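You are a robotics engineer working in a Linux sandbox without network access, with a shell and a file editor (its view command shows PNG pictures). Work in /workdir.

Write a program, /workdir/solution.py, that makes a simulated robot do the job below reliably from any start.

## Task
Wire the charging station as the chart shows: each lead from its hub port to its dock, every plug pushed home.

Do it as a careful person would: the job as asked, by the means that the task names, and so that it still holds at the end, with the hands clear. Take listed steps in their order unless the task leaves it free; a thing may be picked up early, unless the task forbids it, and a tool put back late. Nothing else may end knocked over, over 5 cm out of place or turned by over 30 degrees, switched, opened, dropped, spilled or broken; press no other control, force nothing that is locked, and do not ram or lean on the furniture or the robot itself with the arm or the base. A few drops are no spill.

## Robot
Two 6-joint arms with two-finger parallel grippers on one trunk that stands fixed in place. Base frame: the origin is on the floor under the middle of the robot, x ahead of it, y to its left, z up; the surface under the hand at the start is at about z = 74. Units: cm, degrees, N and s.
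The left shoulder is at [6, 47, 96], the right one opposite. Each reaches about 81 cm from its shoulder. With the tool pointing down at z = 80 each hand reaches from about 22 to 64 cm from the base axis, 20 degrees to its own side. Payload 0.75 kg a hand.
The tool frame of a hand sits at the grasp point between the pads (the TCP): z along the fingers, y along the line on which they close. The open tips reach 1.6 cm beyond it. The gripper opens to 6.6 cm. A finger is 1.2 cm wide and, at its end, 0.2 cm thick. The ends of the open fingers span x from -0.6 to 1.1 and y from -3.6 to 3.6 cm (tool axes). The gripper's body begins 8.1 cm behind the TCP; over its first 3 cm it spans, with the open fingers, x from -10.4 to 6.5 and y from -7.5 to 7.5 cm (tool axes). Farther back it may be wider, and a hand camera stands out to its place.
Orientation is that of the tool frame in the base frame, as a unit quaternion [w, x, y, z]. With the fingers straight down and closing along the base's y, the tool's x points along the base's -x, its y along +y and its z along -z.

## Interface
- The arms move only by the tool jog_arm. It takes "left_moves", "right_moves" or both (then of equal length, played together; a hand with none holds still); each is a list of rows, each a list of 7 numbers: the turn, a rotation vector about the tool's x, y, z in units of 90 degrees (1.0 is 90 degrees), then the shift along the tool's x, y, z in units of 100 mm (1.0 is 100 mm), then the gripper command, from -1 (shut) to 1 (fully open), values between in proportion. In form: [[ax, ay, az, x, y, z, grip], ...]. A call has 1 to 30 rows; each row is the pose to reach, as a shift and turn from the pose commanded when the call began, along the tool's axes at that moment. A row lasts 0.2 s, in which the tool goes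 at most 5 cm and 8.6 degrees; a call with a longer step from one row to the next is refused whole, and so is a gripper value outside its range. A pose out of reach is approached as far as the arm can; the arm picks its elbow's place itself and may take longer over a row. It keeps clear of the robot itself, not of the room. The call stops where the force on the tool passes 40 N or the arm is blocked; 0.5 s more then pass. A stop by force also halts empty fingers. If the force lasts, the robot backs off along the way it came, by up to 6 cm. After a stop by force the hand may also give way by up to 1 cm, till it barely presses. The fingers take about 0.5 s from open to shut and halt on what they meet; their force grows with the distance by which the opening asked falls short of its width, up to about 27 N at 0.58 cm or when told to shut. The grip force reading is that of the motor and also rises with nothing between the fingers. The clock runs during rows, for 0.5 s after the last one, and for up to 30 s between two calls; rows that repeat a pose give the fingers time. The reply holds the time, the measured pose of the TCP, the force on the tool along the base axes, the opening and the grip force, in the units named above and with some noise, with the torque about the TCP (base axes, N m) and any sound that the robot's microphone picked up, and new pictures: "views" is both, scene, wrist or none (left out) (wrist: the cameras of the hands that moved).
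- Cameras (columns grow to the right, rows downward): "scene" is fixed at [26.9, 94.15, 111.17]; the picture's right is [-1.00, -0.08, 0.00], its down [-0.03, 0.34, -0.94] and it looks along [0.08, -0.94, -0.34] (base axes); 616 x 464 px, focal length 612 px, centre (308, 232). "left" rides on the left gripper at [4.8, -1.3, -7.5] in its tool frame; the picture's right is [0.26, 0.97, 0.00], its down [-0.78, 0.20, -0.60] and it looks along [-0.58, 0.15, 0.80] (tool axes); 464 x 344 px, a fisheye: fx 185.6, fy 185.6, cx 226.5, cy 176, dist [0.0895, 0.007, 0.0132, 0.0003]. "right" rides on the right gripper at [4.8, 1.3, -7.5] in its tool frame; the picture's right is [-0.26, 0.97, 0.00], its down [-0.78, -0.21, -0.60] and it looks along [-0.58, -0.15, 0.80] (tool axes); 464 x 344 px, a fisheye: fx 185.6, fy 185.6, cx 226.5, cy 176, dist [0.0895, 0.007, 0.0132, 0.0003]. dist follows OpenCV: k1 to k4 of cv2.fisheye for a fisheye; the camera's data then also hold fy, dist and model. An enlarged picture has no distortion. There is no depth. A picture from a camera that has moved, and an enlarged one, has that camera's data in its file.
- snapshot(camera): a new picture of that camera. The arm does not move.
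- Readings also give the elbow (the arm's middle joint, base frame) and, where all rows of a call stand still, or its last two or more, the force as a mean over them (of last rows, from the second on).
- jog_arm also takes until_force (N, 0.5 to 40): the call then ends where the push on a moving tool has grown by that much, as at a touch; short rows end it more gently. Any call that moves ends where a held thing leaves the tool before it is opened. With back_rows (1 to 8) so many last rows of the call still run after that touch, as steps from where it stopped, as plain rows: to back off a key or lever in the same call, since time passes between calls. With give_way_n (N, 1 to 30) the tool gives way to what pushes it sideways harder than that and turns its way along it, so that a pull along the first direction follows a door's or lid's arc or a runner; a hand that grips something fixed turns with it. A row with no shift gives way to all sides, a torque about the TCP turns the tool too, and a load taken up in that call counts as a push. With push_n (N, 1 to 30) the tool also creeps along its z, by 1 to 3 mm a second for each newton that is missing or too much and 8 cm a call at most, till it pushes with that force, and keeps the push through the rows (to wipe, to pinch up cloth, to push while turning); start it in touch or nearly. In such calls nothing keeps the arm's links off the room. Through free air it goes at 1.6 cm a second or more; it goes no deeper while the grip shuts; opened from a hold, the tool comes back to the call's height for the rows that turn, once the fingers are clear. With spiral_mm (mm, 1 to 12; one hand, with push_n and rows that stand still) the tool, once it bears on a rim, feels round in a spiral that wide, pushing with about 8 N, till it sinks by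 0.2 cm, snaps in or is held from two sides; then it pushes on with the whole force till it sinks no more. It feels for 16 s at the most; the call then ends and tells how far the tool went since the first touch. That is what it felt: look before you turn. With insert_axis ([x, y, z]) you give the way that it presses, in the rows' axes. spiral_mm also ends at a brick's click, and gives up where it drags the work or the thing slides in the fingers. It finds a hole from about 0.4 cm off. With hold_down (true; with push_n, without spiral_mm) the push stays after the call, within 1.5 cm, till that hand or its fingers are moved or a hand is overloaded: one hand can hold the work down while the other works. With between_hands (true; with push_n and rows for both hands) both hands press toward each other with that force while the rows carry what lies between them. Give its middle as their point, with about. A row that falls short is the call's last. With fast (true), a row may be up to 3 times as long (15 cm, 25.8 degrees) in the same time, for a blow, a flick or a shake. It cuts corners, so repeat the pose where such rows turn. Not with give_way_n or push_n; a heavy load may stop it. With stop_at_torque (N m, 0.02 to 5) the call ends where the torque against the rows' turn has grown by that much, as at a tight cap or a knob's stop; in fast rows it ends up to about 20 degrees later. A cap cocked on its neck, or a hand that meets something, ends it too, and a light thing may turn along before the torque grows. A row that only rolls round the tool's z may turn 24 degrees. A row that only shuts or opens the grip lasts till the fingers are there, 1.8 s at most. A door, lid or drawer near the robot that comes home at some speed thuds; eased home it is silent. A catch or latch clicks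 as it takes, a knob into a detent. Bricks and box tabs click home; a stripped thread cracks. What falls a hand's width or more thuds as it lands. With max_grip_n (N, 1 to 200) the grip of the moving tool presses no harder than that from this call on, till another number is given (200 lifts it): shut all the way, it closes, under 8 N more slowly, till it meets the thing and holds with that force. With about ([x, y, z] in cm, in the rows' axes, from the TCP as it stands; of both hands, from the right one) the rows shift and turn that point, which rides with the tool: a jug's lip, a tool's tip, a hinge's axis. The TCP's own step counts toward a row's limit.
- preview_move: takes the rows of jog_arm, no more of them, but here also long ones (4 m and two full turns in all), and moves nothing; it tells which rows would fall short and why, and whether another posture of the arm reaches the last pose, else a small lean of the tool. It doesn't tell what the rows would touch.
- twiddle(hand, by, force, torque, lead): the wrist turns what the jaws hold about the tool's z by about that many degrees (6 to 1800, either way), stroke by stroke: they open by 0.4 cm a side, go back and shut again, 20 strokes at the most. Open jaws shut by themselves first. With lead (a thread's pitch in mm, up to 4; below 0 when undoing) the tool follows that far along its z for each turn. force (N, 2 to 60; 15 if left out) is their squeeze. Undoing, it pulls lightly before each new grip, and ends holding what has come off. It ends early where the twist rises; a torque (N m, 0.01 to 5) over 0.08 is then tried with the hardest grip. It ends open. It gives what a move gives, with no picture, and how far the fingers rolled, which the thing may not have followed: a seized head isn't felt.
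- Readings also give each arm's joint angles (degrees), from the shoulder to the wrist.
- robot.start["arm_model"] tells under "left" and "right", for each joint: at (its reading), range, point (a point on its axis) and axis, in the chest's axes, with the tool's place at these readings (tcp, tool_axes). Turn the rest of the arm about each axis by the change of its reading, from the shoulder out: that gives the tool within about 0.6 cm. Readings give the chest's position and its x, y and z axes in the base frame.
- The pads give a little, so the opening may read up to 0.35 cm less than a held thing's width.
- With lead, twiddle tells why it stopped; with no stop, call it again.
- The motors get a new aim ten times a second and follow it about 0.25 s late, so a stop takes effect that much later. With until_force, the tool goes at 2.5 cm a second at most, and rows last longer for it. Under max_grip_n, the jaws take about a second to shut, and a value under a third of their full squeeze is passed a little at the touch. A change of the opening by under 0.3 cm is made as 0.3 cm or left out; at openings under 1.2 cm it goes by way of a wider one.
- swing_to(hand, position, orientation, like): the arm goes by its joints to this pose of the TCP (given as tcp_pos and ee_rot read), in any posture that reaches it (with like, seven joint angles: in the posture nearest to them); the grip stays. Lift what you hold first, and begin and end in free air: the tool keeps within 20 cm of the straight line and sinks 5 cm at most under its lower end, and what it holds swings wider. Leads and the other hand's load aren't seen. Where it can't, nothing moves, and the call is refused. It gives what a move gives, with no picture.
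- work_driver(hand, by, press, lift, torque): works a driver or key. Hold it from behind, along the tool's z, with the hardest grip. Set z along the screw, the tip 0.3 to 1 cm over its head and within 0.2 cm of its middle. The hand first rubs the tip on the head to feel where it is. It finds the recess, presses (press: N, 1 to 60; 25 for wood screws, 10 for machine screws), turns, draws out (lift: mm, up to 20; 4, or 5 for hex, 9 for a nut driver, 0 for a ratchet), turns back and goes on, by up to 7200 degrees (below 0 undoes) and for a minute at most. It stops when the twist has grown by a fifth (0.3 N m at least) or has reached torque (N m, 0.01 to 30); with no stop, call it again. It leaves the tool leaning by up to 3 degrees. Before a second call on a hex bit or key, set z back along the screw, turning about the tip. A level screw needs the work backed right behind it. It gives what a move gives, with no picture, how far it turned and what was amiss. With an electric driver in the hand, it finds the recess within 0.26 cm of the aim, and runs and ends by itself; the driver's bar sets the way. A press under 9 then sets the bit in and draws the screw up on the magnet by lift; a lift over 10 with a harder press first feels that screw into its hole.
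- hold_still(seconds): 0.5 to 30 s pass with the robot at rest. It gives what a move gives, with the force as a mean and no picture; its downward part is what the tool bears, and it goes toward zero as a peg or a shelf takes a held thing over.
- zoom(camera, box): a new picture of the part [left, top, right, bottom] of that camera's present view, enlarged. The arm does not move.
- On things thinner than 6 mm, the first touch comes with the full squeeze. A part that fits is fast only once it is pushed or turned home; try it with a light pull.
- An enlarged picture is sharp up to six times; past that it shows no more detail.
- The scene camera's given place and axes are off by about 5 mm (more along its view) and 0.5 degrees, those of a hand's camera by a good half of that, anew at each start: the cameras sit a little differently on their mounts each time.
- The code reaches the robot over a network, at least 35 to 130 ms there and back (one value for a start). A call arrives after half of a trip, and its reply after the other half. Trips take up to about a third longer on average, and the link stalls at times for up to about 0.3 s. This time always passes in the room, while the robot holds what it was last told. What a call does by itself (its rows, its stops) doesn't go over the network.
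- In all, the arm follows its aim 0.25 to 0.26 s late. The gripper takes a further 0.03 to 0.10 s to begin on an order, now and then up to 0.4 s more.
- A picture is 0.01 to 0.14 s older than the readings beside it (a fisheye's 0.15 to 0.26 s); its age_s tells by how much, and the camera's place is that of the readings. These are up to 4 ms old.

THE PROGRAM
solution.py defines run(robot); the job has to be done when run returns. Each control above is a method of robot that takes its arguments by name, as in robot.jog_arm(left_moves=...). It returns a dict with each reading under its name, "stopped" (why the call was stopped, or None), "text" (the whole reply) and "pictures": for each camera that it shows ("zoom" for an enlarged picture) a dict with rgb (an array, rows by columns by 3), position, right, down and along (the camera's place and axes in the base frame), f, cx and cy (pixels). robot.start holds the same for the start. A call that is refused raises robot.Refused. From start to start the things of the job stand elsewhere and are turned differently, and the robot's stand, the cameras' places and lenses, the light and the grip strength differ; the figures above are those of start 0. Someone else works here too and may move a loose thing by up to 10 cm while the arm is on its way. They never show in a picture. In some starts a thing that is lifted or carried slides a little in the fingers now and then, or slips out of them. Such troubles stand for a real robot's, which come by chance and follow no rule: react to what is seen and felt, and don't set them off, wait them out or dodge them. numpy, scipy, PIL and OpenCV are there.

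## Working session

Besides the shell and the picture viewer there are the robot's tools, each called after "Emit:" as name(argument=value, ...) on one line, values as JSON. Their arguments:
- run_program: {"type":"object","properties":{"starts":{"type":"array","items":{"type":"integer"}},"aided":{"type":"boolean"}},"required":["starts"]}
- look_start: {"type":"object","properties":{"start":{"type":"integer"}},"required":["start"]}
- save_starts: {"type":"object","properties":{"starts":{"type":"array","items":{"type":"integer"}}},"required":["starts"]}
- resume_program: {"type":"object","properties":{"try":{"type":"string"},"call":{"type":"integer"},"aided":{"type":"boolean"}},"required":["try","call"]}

Start 0 reads:
t: 0.0
left_tcp_pos: [45.21, 33.05, 98.8]
left_ee_rot: [-0.007, 0.001, 1.0, 0.003]
left_contact_force: [-0.2, 0.3, 0.4]
left_moment: [0.0, -0.01, 0.01]
left_finger_gap: 6.6
left_gripper_force: 0.0
left_joint angles: [19.6, 12.7, 0.0, 87.3, -0.1, 80.9, 19.5]
left_elbow: [17.71, 42.79, 123.99]
right_tcp_pos: [34.34, -7.77, 100.47]
right_ee_rot: [-0.004, -0.003, 1.0, -0.008]
right_contact_force: [-0.2, -0.1, -0.7]
right_moment: [-0.01, 0.01, 0.0]
right_finger_gap: 6.6
right_gripper_force: 0.1
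right_joint angles: [54.2, 26.6, 0.0, 62.8, 0.0, 91.6, 53.9]
right_elbow: [16.97, -31.78, 120.11]
chest position: [-0.01, 0.0, 96.01]
chest axes: [[1.0, 0.0, 0.0], [0.0, 1.0, 0.0], [0.0, 0.0, 1.0]]
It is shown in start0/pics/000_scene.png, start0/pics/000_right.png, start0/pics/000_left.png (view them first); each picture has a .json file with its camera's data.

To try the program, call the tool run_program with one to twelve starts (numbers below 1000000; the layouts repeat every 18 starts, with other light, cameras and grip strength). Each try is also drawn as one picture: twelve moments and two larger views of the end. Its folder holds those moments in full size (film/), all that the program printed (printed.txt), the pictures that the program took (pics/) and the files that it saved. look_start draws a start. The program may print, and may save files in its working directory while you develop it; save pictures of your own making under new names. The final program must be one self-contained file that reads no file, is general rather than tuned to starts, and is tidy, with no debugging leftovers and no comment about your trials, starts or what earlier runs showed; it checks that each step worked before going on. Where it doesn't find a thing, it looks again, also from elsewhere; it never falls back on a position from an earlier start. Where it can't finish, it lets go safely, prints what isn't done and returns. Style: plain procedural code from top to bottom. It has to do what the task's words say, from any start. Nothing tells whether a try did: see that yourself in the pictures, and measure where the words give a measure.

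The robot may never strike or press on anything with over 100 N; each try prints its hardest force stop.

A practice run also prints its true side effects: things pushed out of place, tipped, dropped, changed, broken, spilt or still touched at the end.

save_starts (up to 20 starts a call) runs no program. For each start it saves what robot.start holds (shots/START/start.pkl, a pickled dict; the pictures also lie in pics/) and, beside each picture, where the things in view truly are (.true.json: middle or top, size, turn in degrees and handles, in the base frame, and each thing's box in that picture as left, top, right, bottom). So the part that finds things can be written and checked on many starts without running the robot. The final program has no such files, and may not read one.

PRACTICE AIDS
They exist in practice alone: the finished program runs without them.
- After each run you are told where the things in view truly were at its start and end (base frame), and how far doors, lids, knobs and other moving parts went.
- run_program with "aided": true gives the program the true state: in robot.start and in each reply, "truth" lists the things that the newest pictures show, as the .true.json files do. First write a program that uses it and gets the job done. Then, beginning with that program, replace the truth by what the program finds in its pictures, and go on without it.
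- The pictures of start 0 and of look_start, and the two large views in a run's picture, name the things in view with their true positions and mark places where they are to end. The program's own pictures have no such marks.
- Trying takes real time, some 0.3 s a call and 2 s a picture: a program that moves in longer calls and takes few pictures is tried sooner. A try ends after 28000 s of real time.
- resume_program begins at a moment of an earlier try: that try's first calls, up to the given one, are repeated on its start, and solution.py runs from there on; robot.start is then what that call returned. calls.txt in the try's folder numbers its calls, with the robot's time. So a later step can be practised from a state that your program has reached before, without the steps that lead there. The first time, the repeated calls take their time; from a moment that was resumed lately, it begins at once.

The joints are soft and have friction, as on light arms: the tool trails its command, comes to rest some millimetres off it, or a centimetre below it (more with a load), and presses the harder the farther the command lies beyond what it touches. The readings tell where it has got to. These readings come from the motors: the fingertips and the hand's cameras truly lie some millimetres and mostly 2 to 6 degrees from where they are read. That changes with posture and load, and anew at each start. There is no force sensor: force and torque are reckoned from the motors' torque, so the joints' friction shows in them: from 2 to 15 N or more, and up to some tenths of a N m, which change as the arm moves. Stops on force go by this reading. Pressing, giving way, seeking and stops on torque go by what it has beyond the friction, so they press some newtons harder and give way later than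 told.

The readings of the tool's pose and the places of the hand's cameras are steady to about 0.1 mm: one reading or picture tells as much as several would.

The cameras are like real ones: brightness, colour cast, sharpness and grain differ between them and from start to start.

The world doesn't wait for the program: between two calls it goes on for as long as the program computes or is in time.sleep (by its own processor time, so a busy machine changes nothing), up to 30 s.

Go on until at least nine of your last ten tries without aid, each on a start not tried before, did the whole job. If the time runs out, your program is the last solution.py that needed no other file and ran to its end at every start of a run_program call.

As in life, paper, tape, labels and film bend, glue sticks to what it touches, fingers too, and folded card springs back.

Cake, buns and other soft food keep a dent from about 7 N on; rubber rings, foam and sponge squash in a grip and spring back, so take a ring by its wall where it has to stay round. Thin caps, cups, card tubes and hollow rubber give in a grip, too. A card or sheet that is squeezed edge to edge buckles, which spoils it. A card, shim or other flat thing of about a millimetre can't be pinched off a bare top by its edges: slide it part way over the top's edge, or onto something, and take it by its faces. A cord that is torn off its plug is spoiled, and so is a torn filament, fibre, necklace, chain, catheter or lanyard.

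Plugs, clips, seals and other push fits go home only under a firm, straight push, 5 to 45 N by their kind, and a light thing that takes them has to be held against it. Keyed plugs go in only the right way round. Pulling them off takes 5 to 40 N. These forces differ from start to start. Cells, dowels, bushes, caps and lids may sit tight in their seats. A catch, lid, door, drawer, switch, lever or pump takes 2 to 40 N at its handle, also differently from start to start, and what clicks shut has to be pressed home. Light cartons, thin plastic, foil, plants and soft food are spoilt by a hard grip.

```bash
cd /workdir; ls -laR . | head -50; cat start0/pics/*.json; nproc; free -g; python3 -c "import cv2, numpy, scipy; print(cv2.__version__, numpy.__version__, scipy.__version__)"
```

```text
.:
total 16
drwxr-xr-x  4 agent agent 4096 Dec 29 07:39 .
drwxr-xr-x 22 root  root  4096 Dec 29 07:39 ..
drwxr-xr-x  2 agent agent 4096 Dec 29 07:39 pics
drwxr-xr-x  3 agent agent 4096 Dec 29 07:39 start0

./pics:
total 8
drwxr-xr-x 2 agent agent 4096 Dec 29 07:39 .
drwxr-xr-x 4 agent agent 4096 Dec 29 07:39 ..

./start0:
total 12
drwxr-xr-x 3 agent agent 4096 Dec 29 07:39 .
drwxr-xr-x 4 agent agent 4096 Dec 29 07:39 ..
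drwxr-xr-x 2 agent agent 4096 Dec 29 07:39 pics

./start0/pics:
total 952
drwxr-xr-x 2 agent agent   4096 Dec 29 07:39 .
drwxr-xr-x 3 agent agent   4096 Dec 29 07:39 ..
-rw-r--r-- 1 agent agent    270 Jan  1  1970 000_left.json
-rw-r--r-- 1 agent agent 234226 Jan  1  1970 000_left.png
-rw-r--r-- 1 agent agent    271 Jan  1  1970 000_right.json
-rw-r--r-- 1 agent agent 266402 Jan  1  1970 000_right.png
-rw-r--r-- 1 agent agent    196 Jan  1  1970 000_scene.json
-rw-r--r-- 1 agent agent 445995 Jan  1  1970 000_scene.png
{"position": [40.46, 31.76, 106.37], "right": [-0.2529, 0.9674, 0.0107], "down": [0.7842, 0.1984, 0.5879], "along": [0.5667, 0.1571, -0.8088], "f": 185.6, "cx": 226.5, "cy": 176.0, "fy": 185.6, "dist": [0.0895, 0.007, 0.0132, 0.0003], "model": "fisheye", "age_s": 0.255}{"position": [29.59, -6.34, 108.01], "right": [0.2518, 0.9676, -0.0173], "down": [0.7819, -0.193, 0.5928], "along": [0.5702, -0.1627, -0.8052], "f": 185.6, "cx": 226.5, "cy": 176.0, "fy": 185.6, "dist": [0.0895, 0.007, 0.0132, 0.0003], "model": "fisheye", "age_s": 0.254}{"position": [26.9, 94.15, 111.17], "right": [-0.9967, -0.0816, 0.0], "down": [-0.0281, 0.3432, -0.9388], "along": [0.0767, -0.9357, -0.3443], "f": 612.3, "cx": 308.0, "cy": 232.0, "age_s": 0.075}2
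               total        used        free      shared  buff/cache   available
Mem:               3           0           3           0           0           3
Swap:              0           0           0
4.12.0 2.3.5 1.16.1
```

View /workdir/start0/pics/000_scene.png

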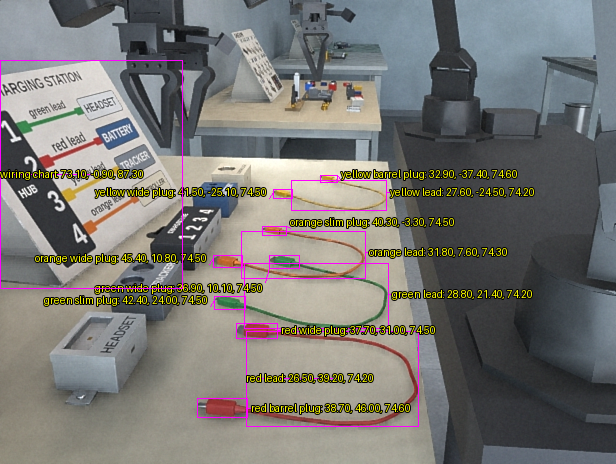

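View /workdir/start0/pics/000_right.png

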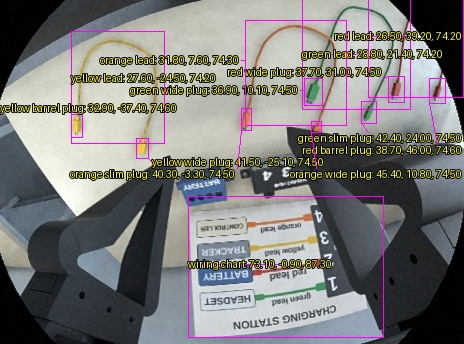

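View /workdir/start0/pics/000_left.png

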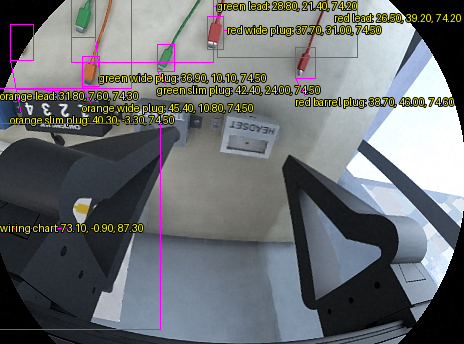

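Emit:
save_starts(starts=[0,1,2,3,4,5,6,7,8,9,10,11,12,13,14,15,16,17])

```text
shots/0: start.pkl, pics/000_scene.true.json, pics/000_right.true.json, pics/000_left.true.json
shots/1: start.pkl, pics/000_scene.true.json, pics/000_right.true.json, pics/000_left.true.json
shots/2: start.pkl, pics/000_scene.true.json, pics/000_right.true.json, pics/000_left.true.json
shots/3: start.pkl, pics/000_scene.true.json, pics/000_right.true.json, pics/000_left.true.json
shots/4: start.pkl, pics/000_scene.true.json, pics/000_right.true.json, pics/000_left.true.json
shots/5: start.pkl, pics/000_scene.true.json, pics/000_right.true.json, pics/000_left.true.json
shots/6: start.pkl, pics/000_scene.true.json, pics/000_right.true.json, pics/000_left.true.json
shots/7: start.pkl, pics/000_scene.true.json, pics/000_right.true.json, pics/000_left.true.json
shots/8: start.pkl, pics/000_scene.true.json, pics/000_right.true.json, pics/000_left.true.json
shots/9: start.pkl, pics/000_scene.true.json, pics/000_right.true.json, pics/000_left.true.json
shots/10: start.pkl, pics/000_scene.true.json, pics/000_right.true.json, pics/000_left.true.json
shots/11: start.pkl, pics/000_scene.true.json, pics/000_right.true.json, pics/000_left.true.json
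shots/12: start.pkl, pics/000_scene.true.json, pics/000_right.true.json, pics/000_left.true.json
shots/13: start.pkl, pics/000_scene.true.json, pics/000_right.true.json, pics/000_left.true.json
shots/14: start.pkl, pics/000_scene.true.json, pics/000_right.true.json, pics/000_left.true.json
shots/15: start.pkl, pics/000_scene.true.json, pics/000_right.true.json, pics/000_left.true.json
shots/16: start.pkl, pics/000_scene.true.json, pics/000_right.true.json, pics/000_left.true.json
shots/17: start.pkl, pics/000_scene.true.json, pics/000_right.true.json, pics/000_left.true.json
```

```bash
cd /workdir; ls -R shots/0; cat shots/0/pics/000_scene.true.json; echo; cat shots/0/pics/000_right.true.json | head -c 600; python3 -c "
import pickle
d=pickle.load(open('shots/0/start.pkl','rb'))
for k,v in d.items():
    if k=='pictures':
        for c,p in v.items(): print(c,{a:(b if a!='rgb' else b.shape) for a,b in p.items()})
    else: print(k,':',v)
"; pip list 2>/dev/null; fc-list | head -30
```

```text
shots/0:
pics
start.pkl

shots/0/pics:
000_left.json
000_left.png
000_left.true.json
000_right.json
000_right.png
000_right.true.json
000_scene.json
000_scene.png
000_scene.true.json
{"time_s": 0.0, "things": [{"name": "green lead", "centre": [28.8, 21.4, 74.2], "corners": [[22.5, 17.2, 74.2], [34.9, 10.9, 74.5], [40.5, 24.8, 74.5], [26.3, 28.3, 74.2]], "top_z": 74.5, "box": [244, 263, 388, 328]}, {"name": "green wide plug", "centre": [36.9, 10.1, 74.5], "size": [1.7, 1.0, 4.7], "yaw": -112.0, "tilt": 90, "foot_top_z": [74.0, 75.0], "box": [269, 255, 299, 268]}, {"name": "green slim plug", "centre": [42.4, 24.0, 74.5], "size": [1.3, 0.9, 4.4], "yaw": -112.0, "tilt": 90, "foot_top_z": [74.0, 74.9], "box": [214, 296, 245, 309]}, {"name": "red lead", "centre": [26.5, 39.2, 74.2], "corners":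 [[21.3, 34.2, 74.2], [35.5, 31.2, 74.5], [36.5, 46.1, 74.6], [22.4, 45.2, 74.2]], "top_z": 74.6, "box": [246, 331, 418, 426]}, {"name": "red wide plug", "centre": [37.7, 31.0, 74.5], "size": [1.7, 1.0, 4.7], "yaw": -94.0, "tilt": 90, "foot_top_z": [74.0, 75.0], "box": [236, 323, 277, 338]}, {"name": "red barrel plug", "centre": [38.7, 46.0, 74.6], "size": [1.2, 1.2, 4.8], "yaw": -94.0, "tilt": 90, "foot_top_z": [74.0, 75.2], "box": [197, 398, 247, 417]}, {"name": "yellow lead", "centre": [27.6, -24.5, 74.2], "corners": [[20.8, -26.2, 74.2], [31.1, -36.1, 74.6], [39.7, -23.9, 74.5], [26.2, -17.2, 74.2]], "top_z": 74.6, "box": [291, 180, 386, 210]}, {"name": "yellow wide plug", "centre": [41.5, -25.1, 74.5], "size": [1.7, 1.0, 4.7], "yaw": -125.0, "tilt": 90, "foot_top_z": [74.0, 75.0], "box": [273, 189, 292, 198]}, {"name": "yellow barrel plug", "centre": [32.9, -37.4, 74.6], "size": [1.2, 1.2, 4.8], "yaw": -125.0, "tilt": 90, "foot_top_z": [74.0, 75.2], "box": [320, 175, 337, 182]}, {"name": "orange lead", "centre": [31.8, 7.6, 74.3], "corners": [[25.9, 3.8, 74.2], [38.3, -2.7, 74.5], [43.4, 11.5, 74.5], [28.6, 14.2, 74.6]], "top_z": 74.6, "box": [241, 231, 365, 278]}, {"name": "orange wide plug", "centre": [45.4, 10.8, 74.5], "size": [1.7, 1.0, 4.7], "yaw": -110.0, "tilt": 90, "foot_top_z": [74.0, 75.0], "box": [213, 255, 242, 267]}, {"name": "orange slim plug", "centre": [40.3, -3.3, 74.5], "size": [1.3, 0.9, 4.4], "yaw": -110.0, "tilt": 90, "foot_top_z": [74.0, 74.9], "box": [262, 226, 286, 235]}, {"name": "wiring chart", "centre": [73.1, -0.9, 87.3], "size": [42.0, 19.3, 26.5], "yaw": -96.0, "tilt": 0, "foot_top_z": [74.0, 100.5], "box": [0, 60, 182, 288]}]}
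{"time_s": 0.0, "things": [{"name": "green lead", "centre": [28.8, 21.4, 74.2], "corners": [[22.5, 17.2, 74.2], [34.9, 10.9, 74.5], [40.5, 24.8, 74.5], [26.3, 28.3, 74.2]], "top_z": 74.5, "box": [302, -6, 410, 109]}, {"name": "green wide plug", "centre": [36.9, 10.1, 74.5], "size": [1.7, 1.0, 4.7], "yaw": -112.0, "tilt": 90, "foot_top_z": [74.0, 75.0], "box": [304, 78, 322, 105]}, {"name": "green slim plug", "centre": [42.4, 24.0, 74.5], "size": [1.3, 0.9, 4.4], "yaw": -112.0, "tilt": 90, "foot_top_z": [74.0, 74.9], "box": [361, 101, 376, 123]}, {"name": "red lead", "centre": [26.5, 39.2, 74.2stopped : None
text : t: 0.0
left_tcp_pos: [45.21, 33.05, 98.8]
left_ee_rot: [-0.007, 0.001, 1.0, 0.003]
left_contact_force: [-0.2, 0.3, 0.4]
left_moment: [0.0, -0.01, 0.01]
left_finger_gap: 6.6
left_gripper_force: 0.0
left_joint angles: [19.6, 12.7, 0.0, 87.3, -0.1, 80.9, 19.5]
left_elbow: [17.71, 42.79, 123.99]
right_tcp_pos: [34.34, -7.77, 100.47]
right_ee_rot: [-0.004, -0.003, 1.0, -0.008]
right_contact_force: [-0.2, -0.1, -0.7]
right_moment: [-0.01, 0.01, 0.0]
right_finger_gap: 6.6
right_gripper_force: 0.1
right_joint angles: [54.2, 26.6, 0.0, 62.8, 0.0, 91.6, 53.9]
right_elbow: [16.97, -31.78, 120.11]
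chest position: [-0.01, 0.0, 96.01]
chest axes: [[1.0, 0.0, 0.0], [0.0, 1.0, 0.0], [0.0, 0.0, 1.0]]
t : 0.0
left_tcp_pos : [45.21, 33.05, 98.8]
left_ee_rot : [-0.007, 0.001, 1.0, 0.003]
left_contact_force : [-0.2, 0.3, 0.4]
left_moment : [0.0, -0.01, 0.01]
left_finger_gap : 6.6
left_gripper_force : 0.0
left_joint angles : [19.6, 12.7, 0.0, 87.3, -0.1, 80.9, 19.5]
left_elbow : [17.71, 42.79, 123.99]
right_tcp_pos : [34.34, -7.77, 100.47]
right_ee_rot : [-0.004, -0.003, 1.0, -0.008]
right_contact_force : [-0.2, -0.1, -0.7]
right_moment : [-0.01, 0.01, 0.0]
right_finger_gap : 6.6
right_gripper_force : 0.1
right_joint angles : [54.2, 26.6, 0.0, 62.8, 0.0, 91.6, 53.9]
right_elbow : [16.97, -31.78, 120.11]
chest position : [-0.01, 0.0, 96.01]
chest axes : [[1.0, 0.0, 0.0], [0.0, 1.0, 0.0], [0.0, 0.0, 1.0]]
scene {'position': array([ 26.9 ,  94.15, 111.17]), 'right': array([-0.9967, -0.0816,  0.    ]), 'down': array([-0.0281,  0.3432, -0.9388]), 'along': array([ 0.0767, -0.9357, -0.3443]), 'f': 612.3, 'cx': 308.0, 'cy': 232.0, 'age_s': 0.075, 'rgb': (464, 616, 3)}
right {'position': array([ 29.59,  -6.34, 108.01]), 'right': array([ 0.2518,  0.9676, -0.0173]), 'down': array([ 0.7819, -0.193 ,  0.5928]), 'along': array([ 0.5702, -0.1627, -0.8052]), 'f': 185.6, 'cx': 226.5, 'cy': 176.0, 'fy': 185.6, 'dist': array([0.0895, 0.007 , 0.0132, 0.0003]), 'model': 'fisheye', 'age_s': 0.254, 'rgb': (344, 464, 3)}
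left {'position': array([ 40.46,  31.76, 106.37]), 'right': array([-0.2529,  0.9674,  0.0107]), 'down': array([0.7842, 0.1984, 0.5879]), 'along': array([ 0.5667,  0.1571, -0.8088]), 'f': 185.6, 'cx': 226.5, 'cy': 176.0, 'fy': 185.6, 'dist': array([0.0895, 0.007 , 0.0132, 0.0003]), 'model': 'fisheye', 'age_s': 0.255, 'rgb': (344, 464, 3)}
arm_model : {'left': {'at': [19.64, 12.66, 0.0, 87.32, -0.14, 80.94, 19.47], 'range': [[-175.0, 175.0], [-104.0, 70.0], [0.0, 0.0], [2.0, 178.0], [-175.0, 175.0], [-105.0, 126.0], [-175.0, 175.0]], 'point': [[6.0, 47.0, -4.81], [6.0, 47.0, 0.0], [6.0, 47.0, 0.0], [17.67, 42.84, 27.96], [36.22, 36.22, 24.5], [45.49, 32.91, 22.76], [45.34, 32.99, 12.29]], 'axis': [[0.0, 0.0, -1.0], [0.3361, 0.9418, 0.0], [0.0, 0.0, 0.0], [0.3361, 0.9418, 0.0], [-0.9276, 0.331, 0.1734], [0.3365, 0.9417, 0.0024], [0.0144, -0.0077, 0.9999]], 'slides': [False, False, False, False, False, False, False], 'tcp': [45.21, 33.06, 2.79], 'tool_axes': [[-0.9999, 0.0025, 0.0136], [0.0026, 1.0, 0.0076], [-0.0136, 0.0077, -0.9999]]}, 'right': {'at': [54.18, 26.63, 0.0, 62.8, -0.05, 91.63, 53.87], 'range': [[-175.0, 175.0], [-104.0, 70.0], [0.0, 0.0], [2.0, 178.0], [-175.0, 175.0], [-105.0, 126.0], [-175.0, 175.0]], 'point': [[6.0, -47.0, -4.8], [6.0, -47.0, 0.0], [6.0, -47.0, 0.0], [16.99, -31.78, 24.15], [28.69, -15.56, 24.35], [34.54, -7.46, 24.45], [34.44, -7.62, 13.97]], 'axis': [[0.0, 0.0, 1.0], [-0.8108, 0.5853, 0.0], [0.0, 0.0, 0.0], [-0.8108, 0.5853, 0.0], [0.5853, 0.8108, 0.0099], [-0.8108, 0.5853, -0.0008], [-0.0102, -0.0155, -0.9998]], 'slides': [False, False, False, False, False, False, False], 'tcp': [34.35, -7.77, 4.47], 'tool_axes': [[-0.9999, -0.0046, 0.0094], [-0.0047, 0.9999, -0.0155], [-0.0094, -0.0155, -0.9998]]}}bash: fc-list: command not found
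```

View /workdir/v/scenes0.png

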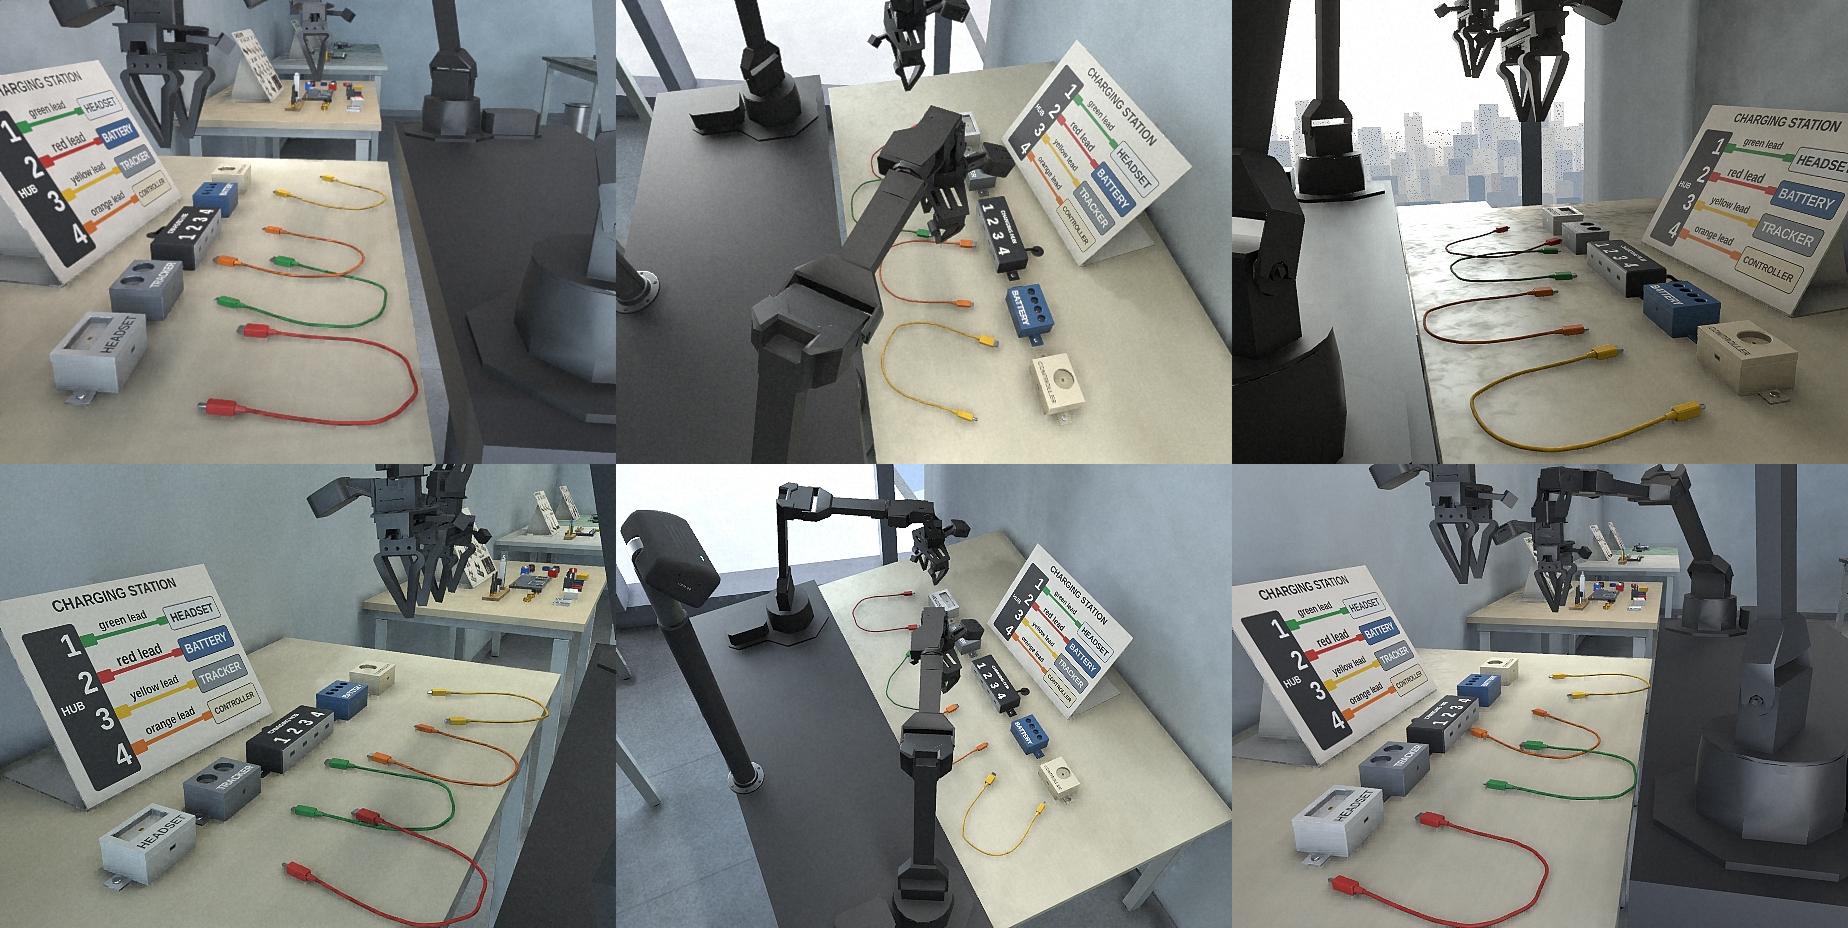

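View /workdir/v/scenes1.png

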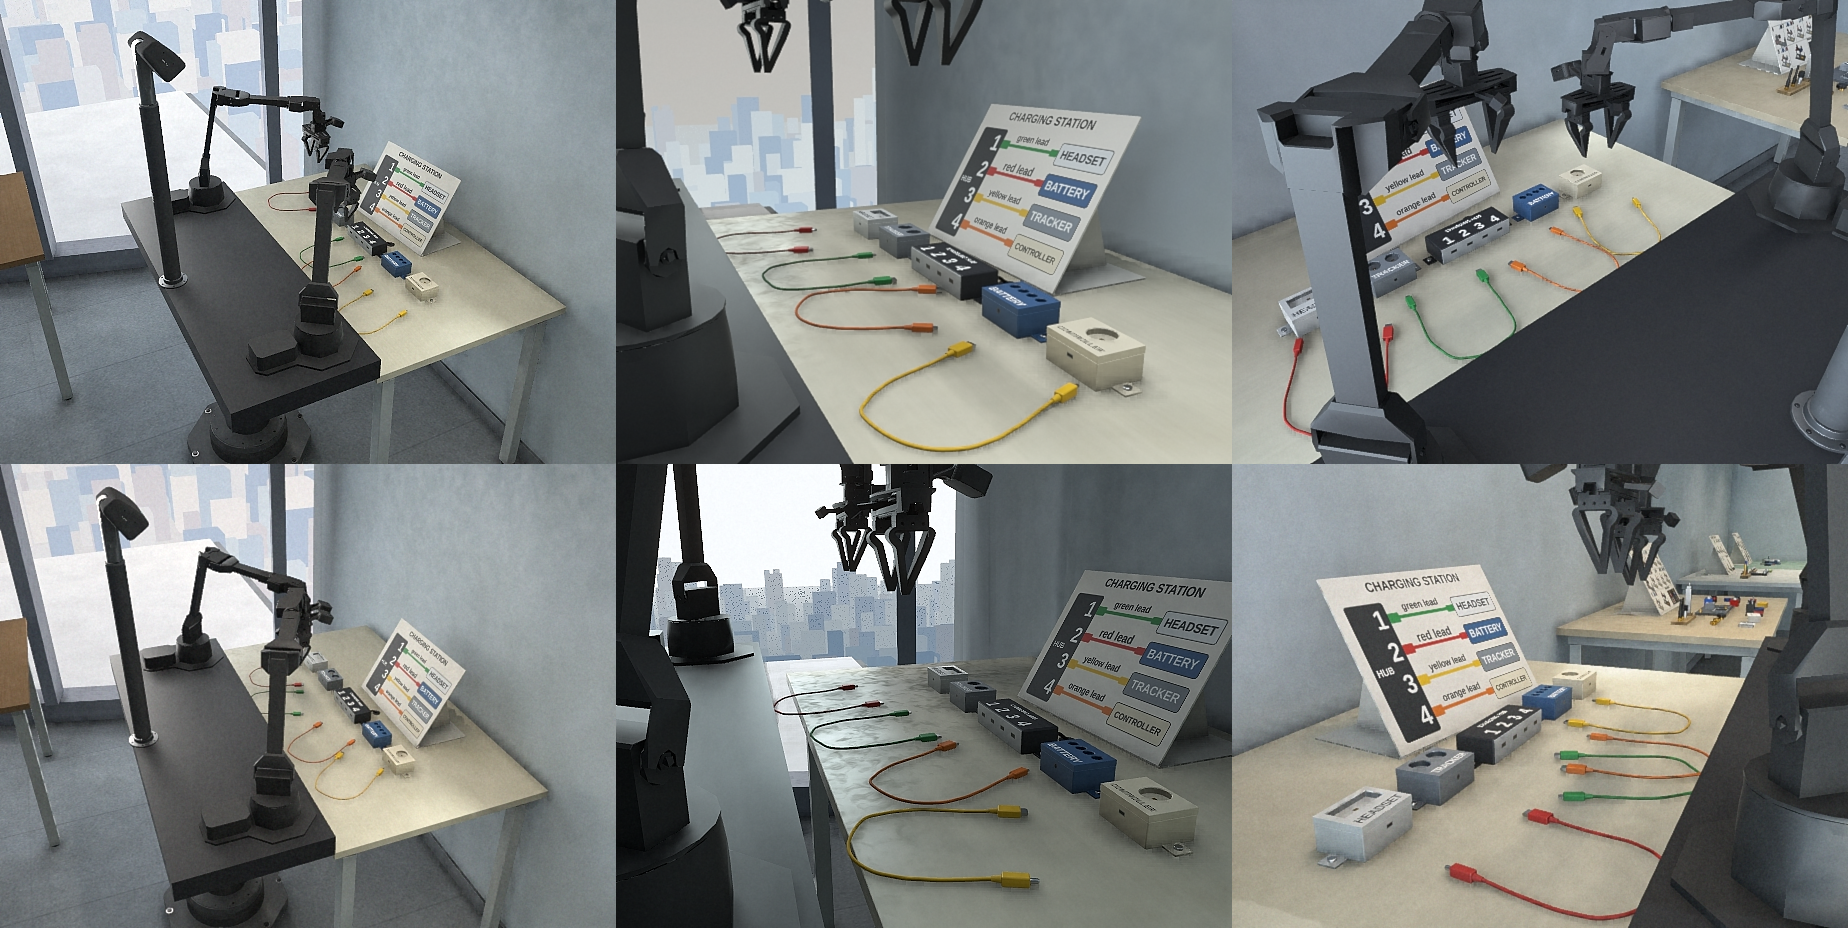

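View /workdir/v/scenes2.png

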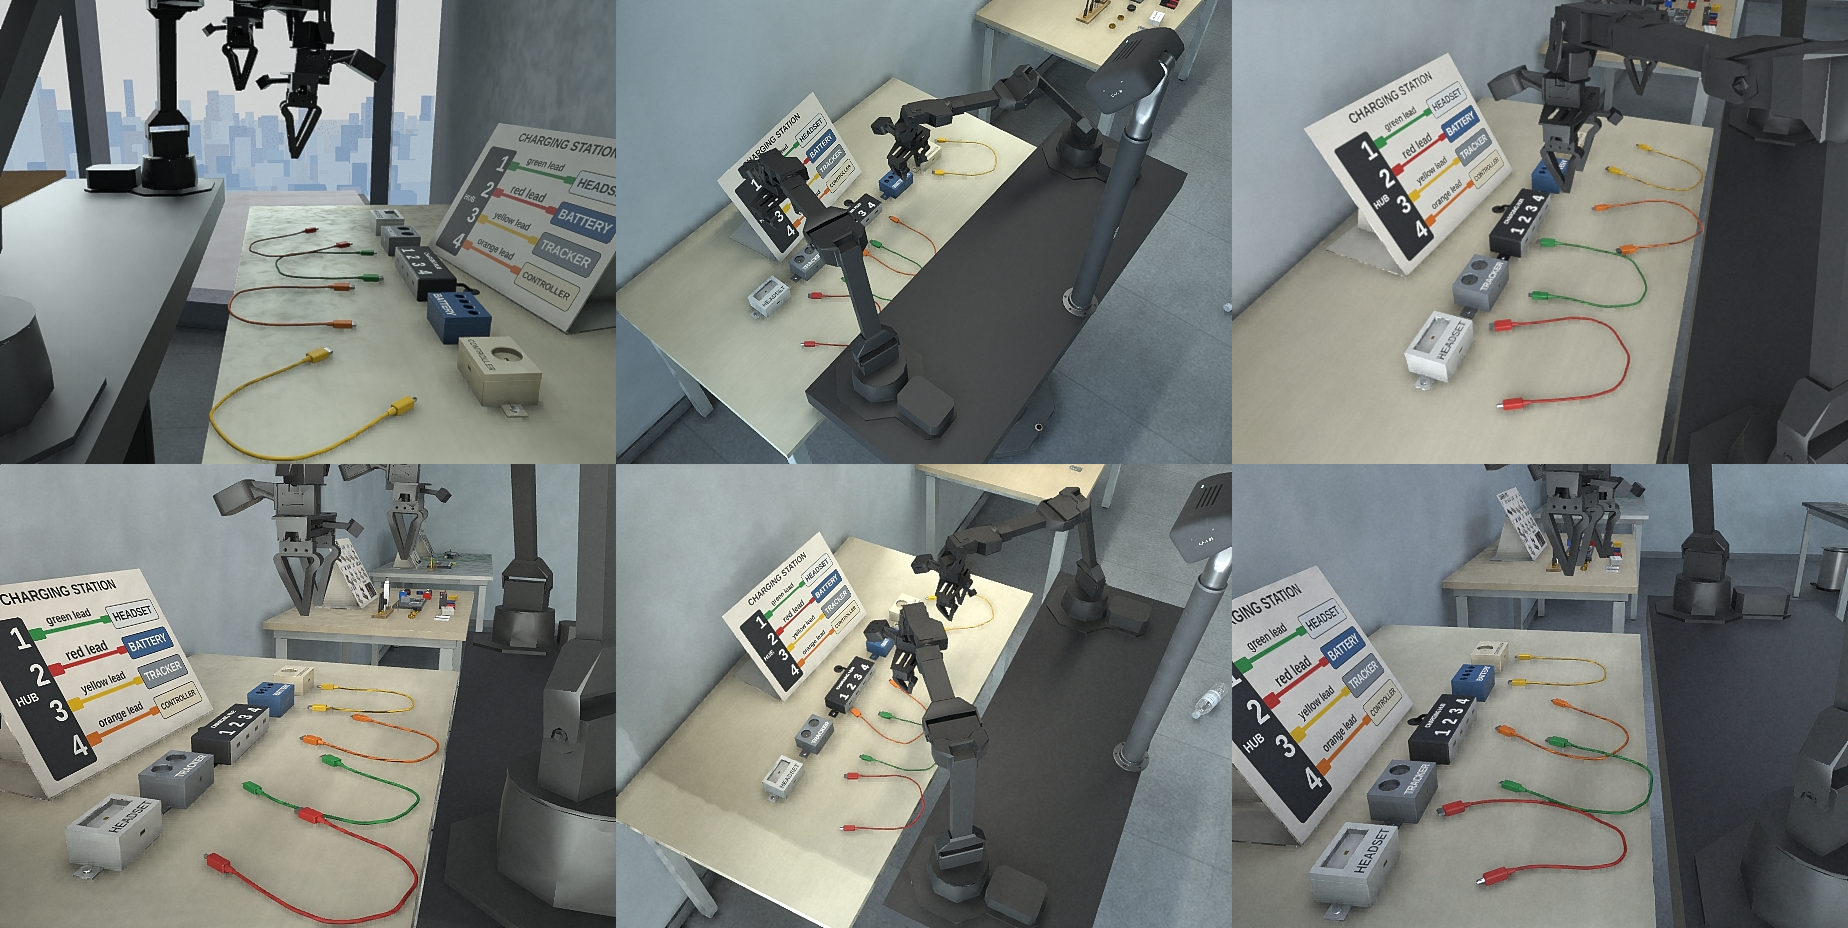

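```bash
cd /workdir; python3 -c "
import json,pickle
for i in range(18):
    T={}
    for c in ['scene','left','right']:
        for t in json.load(open(f'shots/{i}/pics/000_{c}.true.json'))['things']: T[t['name']]=t
    d=pickle.load(open(f'shots/{i}/start.pkl','rb'))
    print(i,d['left_tcp_pos'],d['right_tcp_pos'],d['chest position'],d['arm_model']['left']['point'][1], 'f',d['pictures']['left']['f'],d['pictures']['right']['f'],d['pictures']['scene']['f'], d['pictures']['left']['rgb'].shape)
    print('   ',' | '.join(f\"{n[:3]}{n.split()[1][:4]} {t['centre']} {t['yaw']:.0f}/{t['tilt']}\" for n,t in sorted(T.items()) if 'lead' not in n))
"
python3 -c "
import cv2, numpy as np
ims=[cv2.imread(f'shots/{i}/pics/000_{c}.png') for i in range(8) for c in ['left','right']]
cv2.imwrite(f'v/wr.png',np.vstack([np.hstack(ims[k:k+4]) for k in range(0,16,4)]))
"
```

```text
0 [45.21, 33.05, 98.8] [34.34, -7.77, 100.47] [-0.01, 0.0, 96.01] [6.0, 47.0, 0.0] f 185.6 185.6 612.3 (344, 464, 3)
    greslim [42.4, 24.0, 74.5] -112/90 | grewide [36.9, 10.1, 74.5] -112/90 | oraslim [40.3, -3.3, 74.5] -110/90 | orawide [45.4, 10.8, 74.5] -110/90 | redbarr [38.7, 46.0, 74.6] -94/90 | redwide [37.7, 31.0, 74.5] -94/90 | wirchar [73.1, -0.9, 87.3] -96/0 | yelbarr [32.9, -37.4, 74.6] -125/90 | yelwide [41.5, -25.1, 74.5] -125/90
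1 [35.07, 22.73, 108.11] [34.61, -6.46, 100.04] [0.01, -0.0, 96.0] [6.0, 47.0, 0.0] f 185.6 185.6 479.6 (344, 464, 3)
    greslim [40.9, 23.6, 74.5] -109/87 | grewide [36.0, 9.5, 74.5] -112/90 | oraslim [40.6, -9.6, 74.5] -106/90 | orawide [44.8, 4.8, 74.5] -106/90 | redbarr [40.6, 44.4, 74.6] -60/90 | redwide [48.0, 31.4, 74.5] -60/90 | yelbarr [35.6, -31.3, 74.6] -121/90 | yelwide [43.2, -18.4, 74.5] -121/90
2 [31.22, 16.54, 107.69] [33.33, -11.53, 102.64] [0.0, 0.01, 96.01] [6.0, 47.0, 0.0] f 185.6 185.6 611.5 (344, 464, 3)
    greslim [45.1, 22.6, 74.5] -97/88 | grewide [43.2, 7.7, 74.5] -98/90 | oraslim [37.9, -13.8, 74.5] -90/90 | orawide [38.1, 1.2, 74.5] -90/90 | redbarr [39.9, 41.6, 74.6] -59/90 | redwide [47.6, 28.8, 74.5] -59/90 | yelbarr [42.5, -35.9, 74.6] -79/90 | yelwide [39.7, -21.1, 74.5] -79/90
3 [34.34, 7.84, 103.05] [37.74, -17.6, 100.24] [-0.01, -0.01, 96.01] [6.0, 47.0, 0.0] f 185.6 185.6 637.4 (344, 464, 3)
    greslim [46.0, 12.3, 74.5] -82/90 | grewide [48.2, -2.5, 74.5] -82/90 | oraslim [40.7, -22.1, 74.5] -99/90 | orawide [43.2, -7.3, 74.5] -99/90 | redbarr [40.7, 24.7, 74.6] -100/90 | redwide [38.4, 9.9, 74.6] -102/87 | yelbarr [44.1, -41.1, 74.6] -61/90 | yelwide [36.8, -28.1, 74.5] -61/90
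4 [43.62, 29.96, 101.97] [28.12, -6.06, 104.63] [0.01, 0.01, 95.98] [6.0, 47.0, 0.0] f 185.6 185.6 637.4 (344, 464, 3)
    greslim [35.4, 27.2, 74.5] -54/90 | grewide [44.2, 15.1, 74.5] -54/90 | oraslim [39.6, -11.7, 74.5] -83/90 | orawide [37.9, 3.2, 74.5] -83/90 | redbarr [45.3, 50.6, 74.6] -108/90 | redwide [40.6, 36.4, 74.5] -108/90 | wirchar [73.8, 7.9, 87.3] -86/0 | yelbarr [44.7, -34.4, 74.6] -59/90 | yelwide [37.0, -21.6, 74.5] -59/90
5 [40.85, 28.99, 104.44] [35.15, -1.25, 96.18] [-0.01, 0.01, 96.0] [6.0, 47.0, 0.0] f 185.6 185.6 582.4 (344, 464, 3)
    greslim [37.8, 28.7, 74.5] -97/90 | grewide [36.1, 13.6, 74.5] -94/89 | oraslim [38.5, -2.6, 74.5] -123/90 | orawide [46.7, 10.0, 74.5] -122/90 | redbarr [46.7, 54.3, 74.6] -104/90 | redwide [43.1, 39.8, 74.5] -103/90 | wirchar [74.7, 6.4, 87.3] -93/0 | yelbarr [39.8, -28.3, 74.6] -63/90 | yelwide [33.1, -14.9, 74.5] -63/90
6 [44.54, 30.83, 100.83] [34.09, -8.93, 98.5] [-0.02, -0.0, 96.0] [6.0, 47.0, 0.0] f 185.6 185.6 637.4 (344, 464, 3)
    greslim [44.7, 11.5, 74.5] -92/90 | grewide [44.3, -3.5, 74.5] -92/90 | oraslim [40.7, -8.9, 74.5] -66/90 | orawide [34.8, 4.9, 74.5] -65/89 | redbarr [53.1, 50.1, 74.6] -117/90 | redwide [46.3, 36.8, 74.5] -117/90 | wirchar [73.1, 9.5, 87.3] -86/0 | yelbarr [40.5, -37.0, 74.6] -75/90 | yelwide [36.7, -22.5, 74.5] -75/90
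7 [27.45, 9.12, 108.19] [37.58, -28.16, 109.21] [-0.01, 0.0, 96.0] [6.0, 47.0, 0.0] f 185.6 185.6 633.0 (344, 464, 3)
    greslim [44.4, 13.4, 74.5] -99/90 | grewide [42.1, -1.4, 74.5] -99/90 | oraslim [39.7, -21.3, 74.5] -118/90 | orawide [46.8, -8.1, 74.5] -118/90 | redbarr [39.7, 36.1, 74.6] -108/90 | redwide [34.9, 21.8, 74.5] -108/90 | yelbarr [45.9, -43.5, 74.6] -71/90 | yelwide [41.1, -29.3, 74.5] -71/90
8 [31.51, 16.07, 107.93] [32.97, -12.49, 99.35] [-0.0, -0.0, 95.99] [6.0, 47.0, 0.0] f 185.6 185.6 513.7 (344, 464, 3)
    greslim [43.7, 24.8, 74.5] -101/90 | grewide [40.9, 10.0, 74.5] -101/90 | oraslim [42.3, -11.8, 74.5] -77/90 | orawide [38.6, 2.7, 74.5] -75/90 | redbarr [47.0, 44.7, 74.6] -120/90 | redwide [39.4, 31.8, 74.5] -120/90 | yelbarr [38.0, -34.1, 74.6] -117/90 | yelwide [44.9, -20.8, 74.5] -117/90
9 [37.54, 18.18, 98.42] [28.35, -5.41, 105.9] [0.01, 0.01, 96.01] [6.0, 47.0, 0.0] f 185.6 185.6 637.4 (344, 464, 3)
    greslim [39.4, 22.7, 74.5] -115/90 | grewide [33.2, 9.1, 74.5] -115/90 | oraslim [43.8, -13.6, 74.5] -64/90 | orawide [37.4, 0.0, 74.5] -64/90 | redbarr [45.2, 42.2, 74.6] -108/90 | redwide [40.7, 27.9, 74.5] -108/90 | wirchar [72.1, -3.1, 87.3] -90/0 | yelbarr [45.6, -31.2, 74.6] -56/90 | yelwide [37.2, -18.8, 74.5] -56/90
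10 [34.03, 24.21, 102.88] [33.09, -12.09, 102.43] [0.0, 0.01, 95.99] [6.0, 47.0, 0.0] f 185.6 185.6 578.2 (344, 464, 3)
    greslim [42.1, 22.4, 74.5] -88/90 | grewide [42.8, 7.4, 74.5] -88/90 | oraslim [50.4, -11.2, 74.5] -66/90 | orawide [44.4, 2.6, 74.5] -66/90 | redbarr [36.1, 45.2, 74.6] -81/90 | redwide [38.3, 30.4, 74.5] -81/90 | yelbarr [38.0, -35.6, 74.6] -113/90 | yelwide [43.8, -21.8, 74.5] -113/90
11 [31.82, 15.34, 104.23] [34.54, -6.78, 101.31] [-0.0, -0.01, 95.99] [6.0, 47.0, 0.0] f 185.6 185.6 630.4 (344, 464, 3)
    greslim [34.5, 20.5, 74.5] -67/90 | grewide [40.5, 6.7, 74.5] -66/90 | oraslim [38.9, -3.3, 74.5] -85/90 | orawide [37.5, 11.6, 74.5] -80/90 | redbarr [38.5, 42.5, 74.6] -98/90 | redwide [36.3, 27.7, 74.5] -98/90 | wirchar [70.5, -5.0, 87.3] -98/0 | yelbarr [44.8, -23.8, 74.6] -91/90 | yelwide [44.9, -8.8, 74.5] -91/90
12 [26.05, 12.64, 109.06] [34.44, -7.16, 100.28] [0.0, -0.0, 96.01] [6.0, 47.0, 0.0] f 185.6 185.6 556.7 (344, 464, 3)
    greslim [50.2, 21.5, 74.5] -96/90 | grewide [48.6, 6.6, 74.5] -97/90 | oraslim [41.0, -12.4, 74.5] -96/90 | orawide [42.7, 2.5, 74.5] -96/90 | redbarr [39.6, 38.9, 74.6] -59/90 | redwide [45.9, 27.1, 74.5] -57/89 | yelbarr [45.4, -34.1, 74.6] -55/90 | yelwide [36.7, -21.9, 74.5] -55/90
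13 [46.99, 33.94, 99.85] [35.17, -1.65, 96.17] [0.01, 0.01, 96.0] [6.0, 47.0, 0.0] f 185.6 185.6 637.4 (344, 464, 3)
    greslim [35.3, 27.0, 74.5] -82/90 | grewide [37.4, 12.2, 74.5] -82/90 | oraslim [39.2, 1.7, 74.5] -87/90 | orawide [38.5, 16.7, 74.5] -87/90 | redbarr [29.8, 47.9, 74.6] -53/90 | redwide [38.9, 36.0, 74.5] -53/90 | wirchar [67.1, 14.7, 87.3] -82/0 | yelbarr [48.9, -34.7, 74.6] -56/90 | yelwide [40.5, -22.2, 74.5] -56/90
14 [37.71, 17.85, 100.3] [33.33, -11.57, 103.68] [-0.01, 0.01, 96.0] [6.0, 47.0, 0.0] f 185.6 185.6 516.5 (344, 464, 3)
    greslim [42.5, 17.6, 74.5] -77/90 | grewide [46.1, 3.1, 74.5] -77/90 | oraslim [39.1, -12.5, 74.5] -56/90 | orawide [30.9, 0.1, 74.5] -56/90 | redbarr [39.1, 39.5, 74.6] -62/90 | redwide [46.1, 26.2, 74.5] -62/90 | wirchar [74.7, -1.1, 87.3] -96/0 | yelbarr [35.3, -43.1, 74.6] -108/90 | yelwide [39.9, -28.8, 74.5] -108/90
15 [35.92, 21.28, 100.73] [27.48, -8.59, 105.97] [-0.01, -0.0, 95.98] [6.0, 47.0, 0.0] f 185.6 185.6 617.1 (344, 464, 3)
    greslim [43.2, 21.2, 74.5] -123/90 | grewide [35.2, 8.6, 74.5] -123/90 | oraslim [34.8, -13.1, 74.5] -111/90 | orawide [40.3, 0.8, 74.5] -111/90 | redbarr [40.0, 40.3, 74.6] -116/90 | redwide [33.5, 26.8, 74.5] -116/90 | wirchar [74.8, 10.1, 87.3] -96/0 | yelbarr [45.9, -31.8, 74.6] -82/90 | yelwide [43.8, -17.0, 74.5] -82/90
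16 [30.73, 17.48, 106.1] [33.53, -10.92, 102.86] [-0.0, -0.0, 96.02] [6.0, 47.0, 0.0] f 185.6 185.6 637.4 (344, 464, 3)
    greslim [41.9, 24.2, 74.5] -82/90 | grewide [44.0, 9.4, 74.5] -82/90 | oraslim [47.2, -1.9, 74.5] -109/90 | orawide [52.1, 12.3, 74.5] -109/90 | redbarr [35.9, 44.1, 74.6] -64/90 | redwide [42.6, 30.7, 74.5] -64/90 | yelbarr [53.1, -39.8, 74.6] -54/90 | yelwide [44.1, -27.7, 74.5] -54/90
17 [30.38, 18.15, 107.3] [28.35, -5.29, 105.23] [-0.01, -0.03, 96.0] [6.0, 47.0, 0.0] f 185.6 185.6 570.2 (344, 464, 3)
    greslim [38.6, 19.0, 74.5] -111/90 | grewide [33.4, 4.9, 74.5] -110/89 | oraslim [34.8, -10.5, 74.5] -122/90 | orawide [42.8, 2.2, 74.5] -122/90 | redbarr [37.1, 37.8, 74.6] -56/90 | redwide [45.5, 25.4, 74.5] -56/90 | yelbarr [45.9, -34.5, 74.6] -85/90 | yelwide [44.5, -19.6, 74.5] -85/90
```

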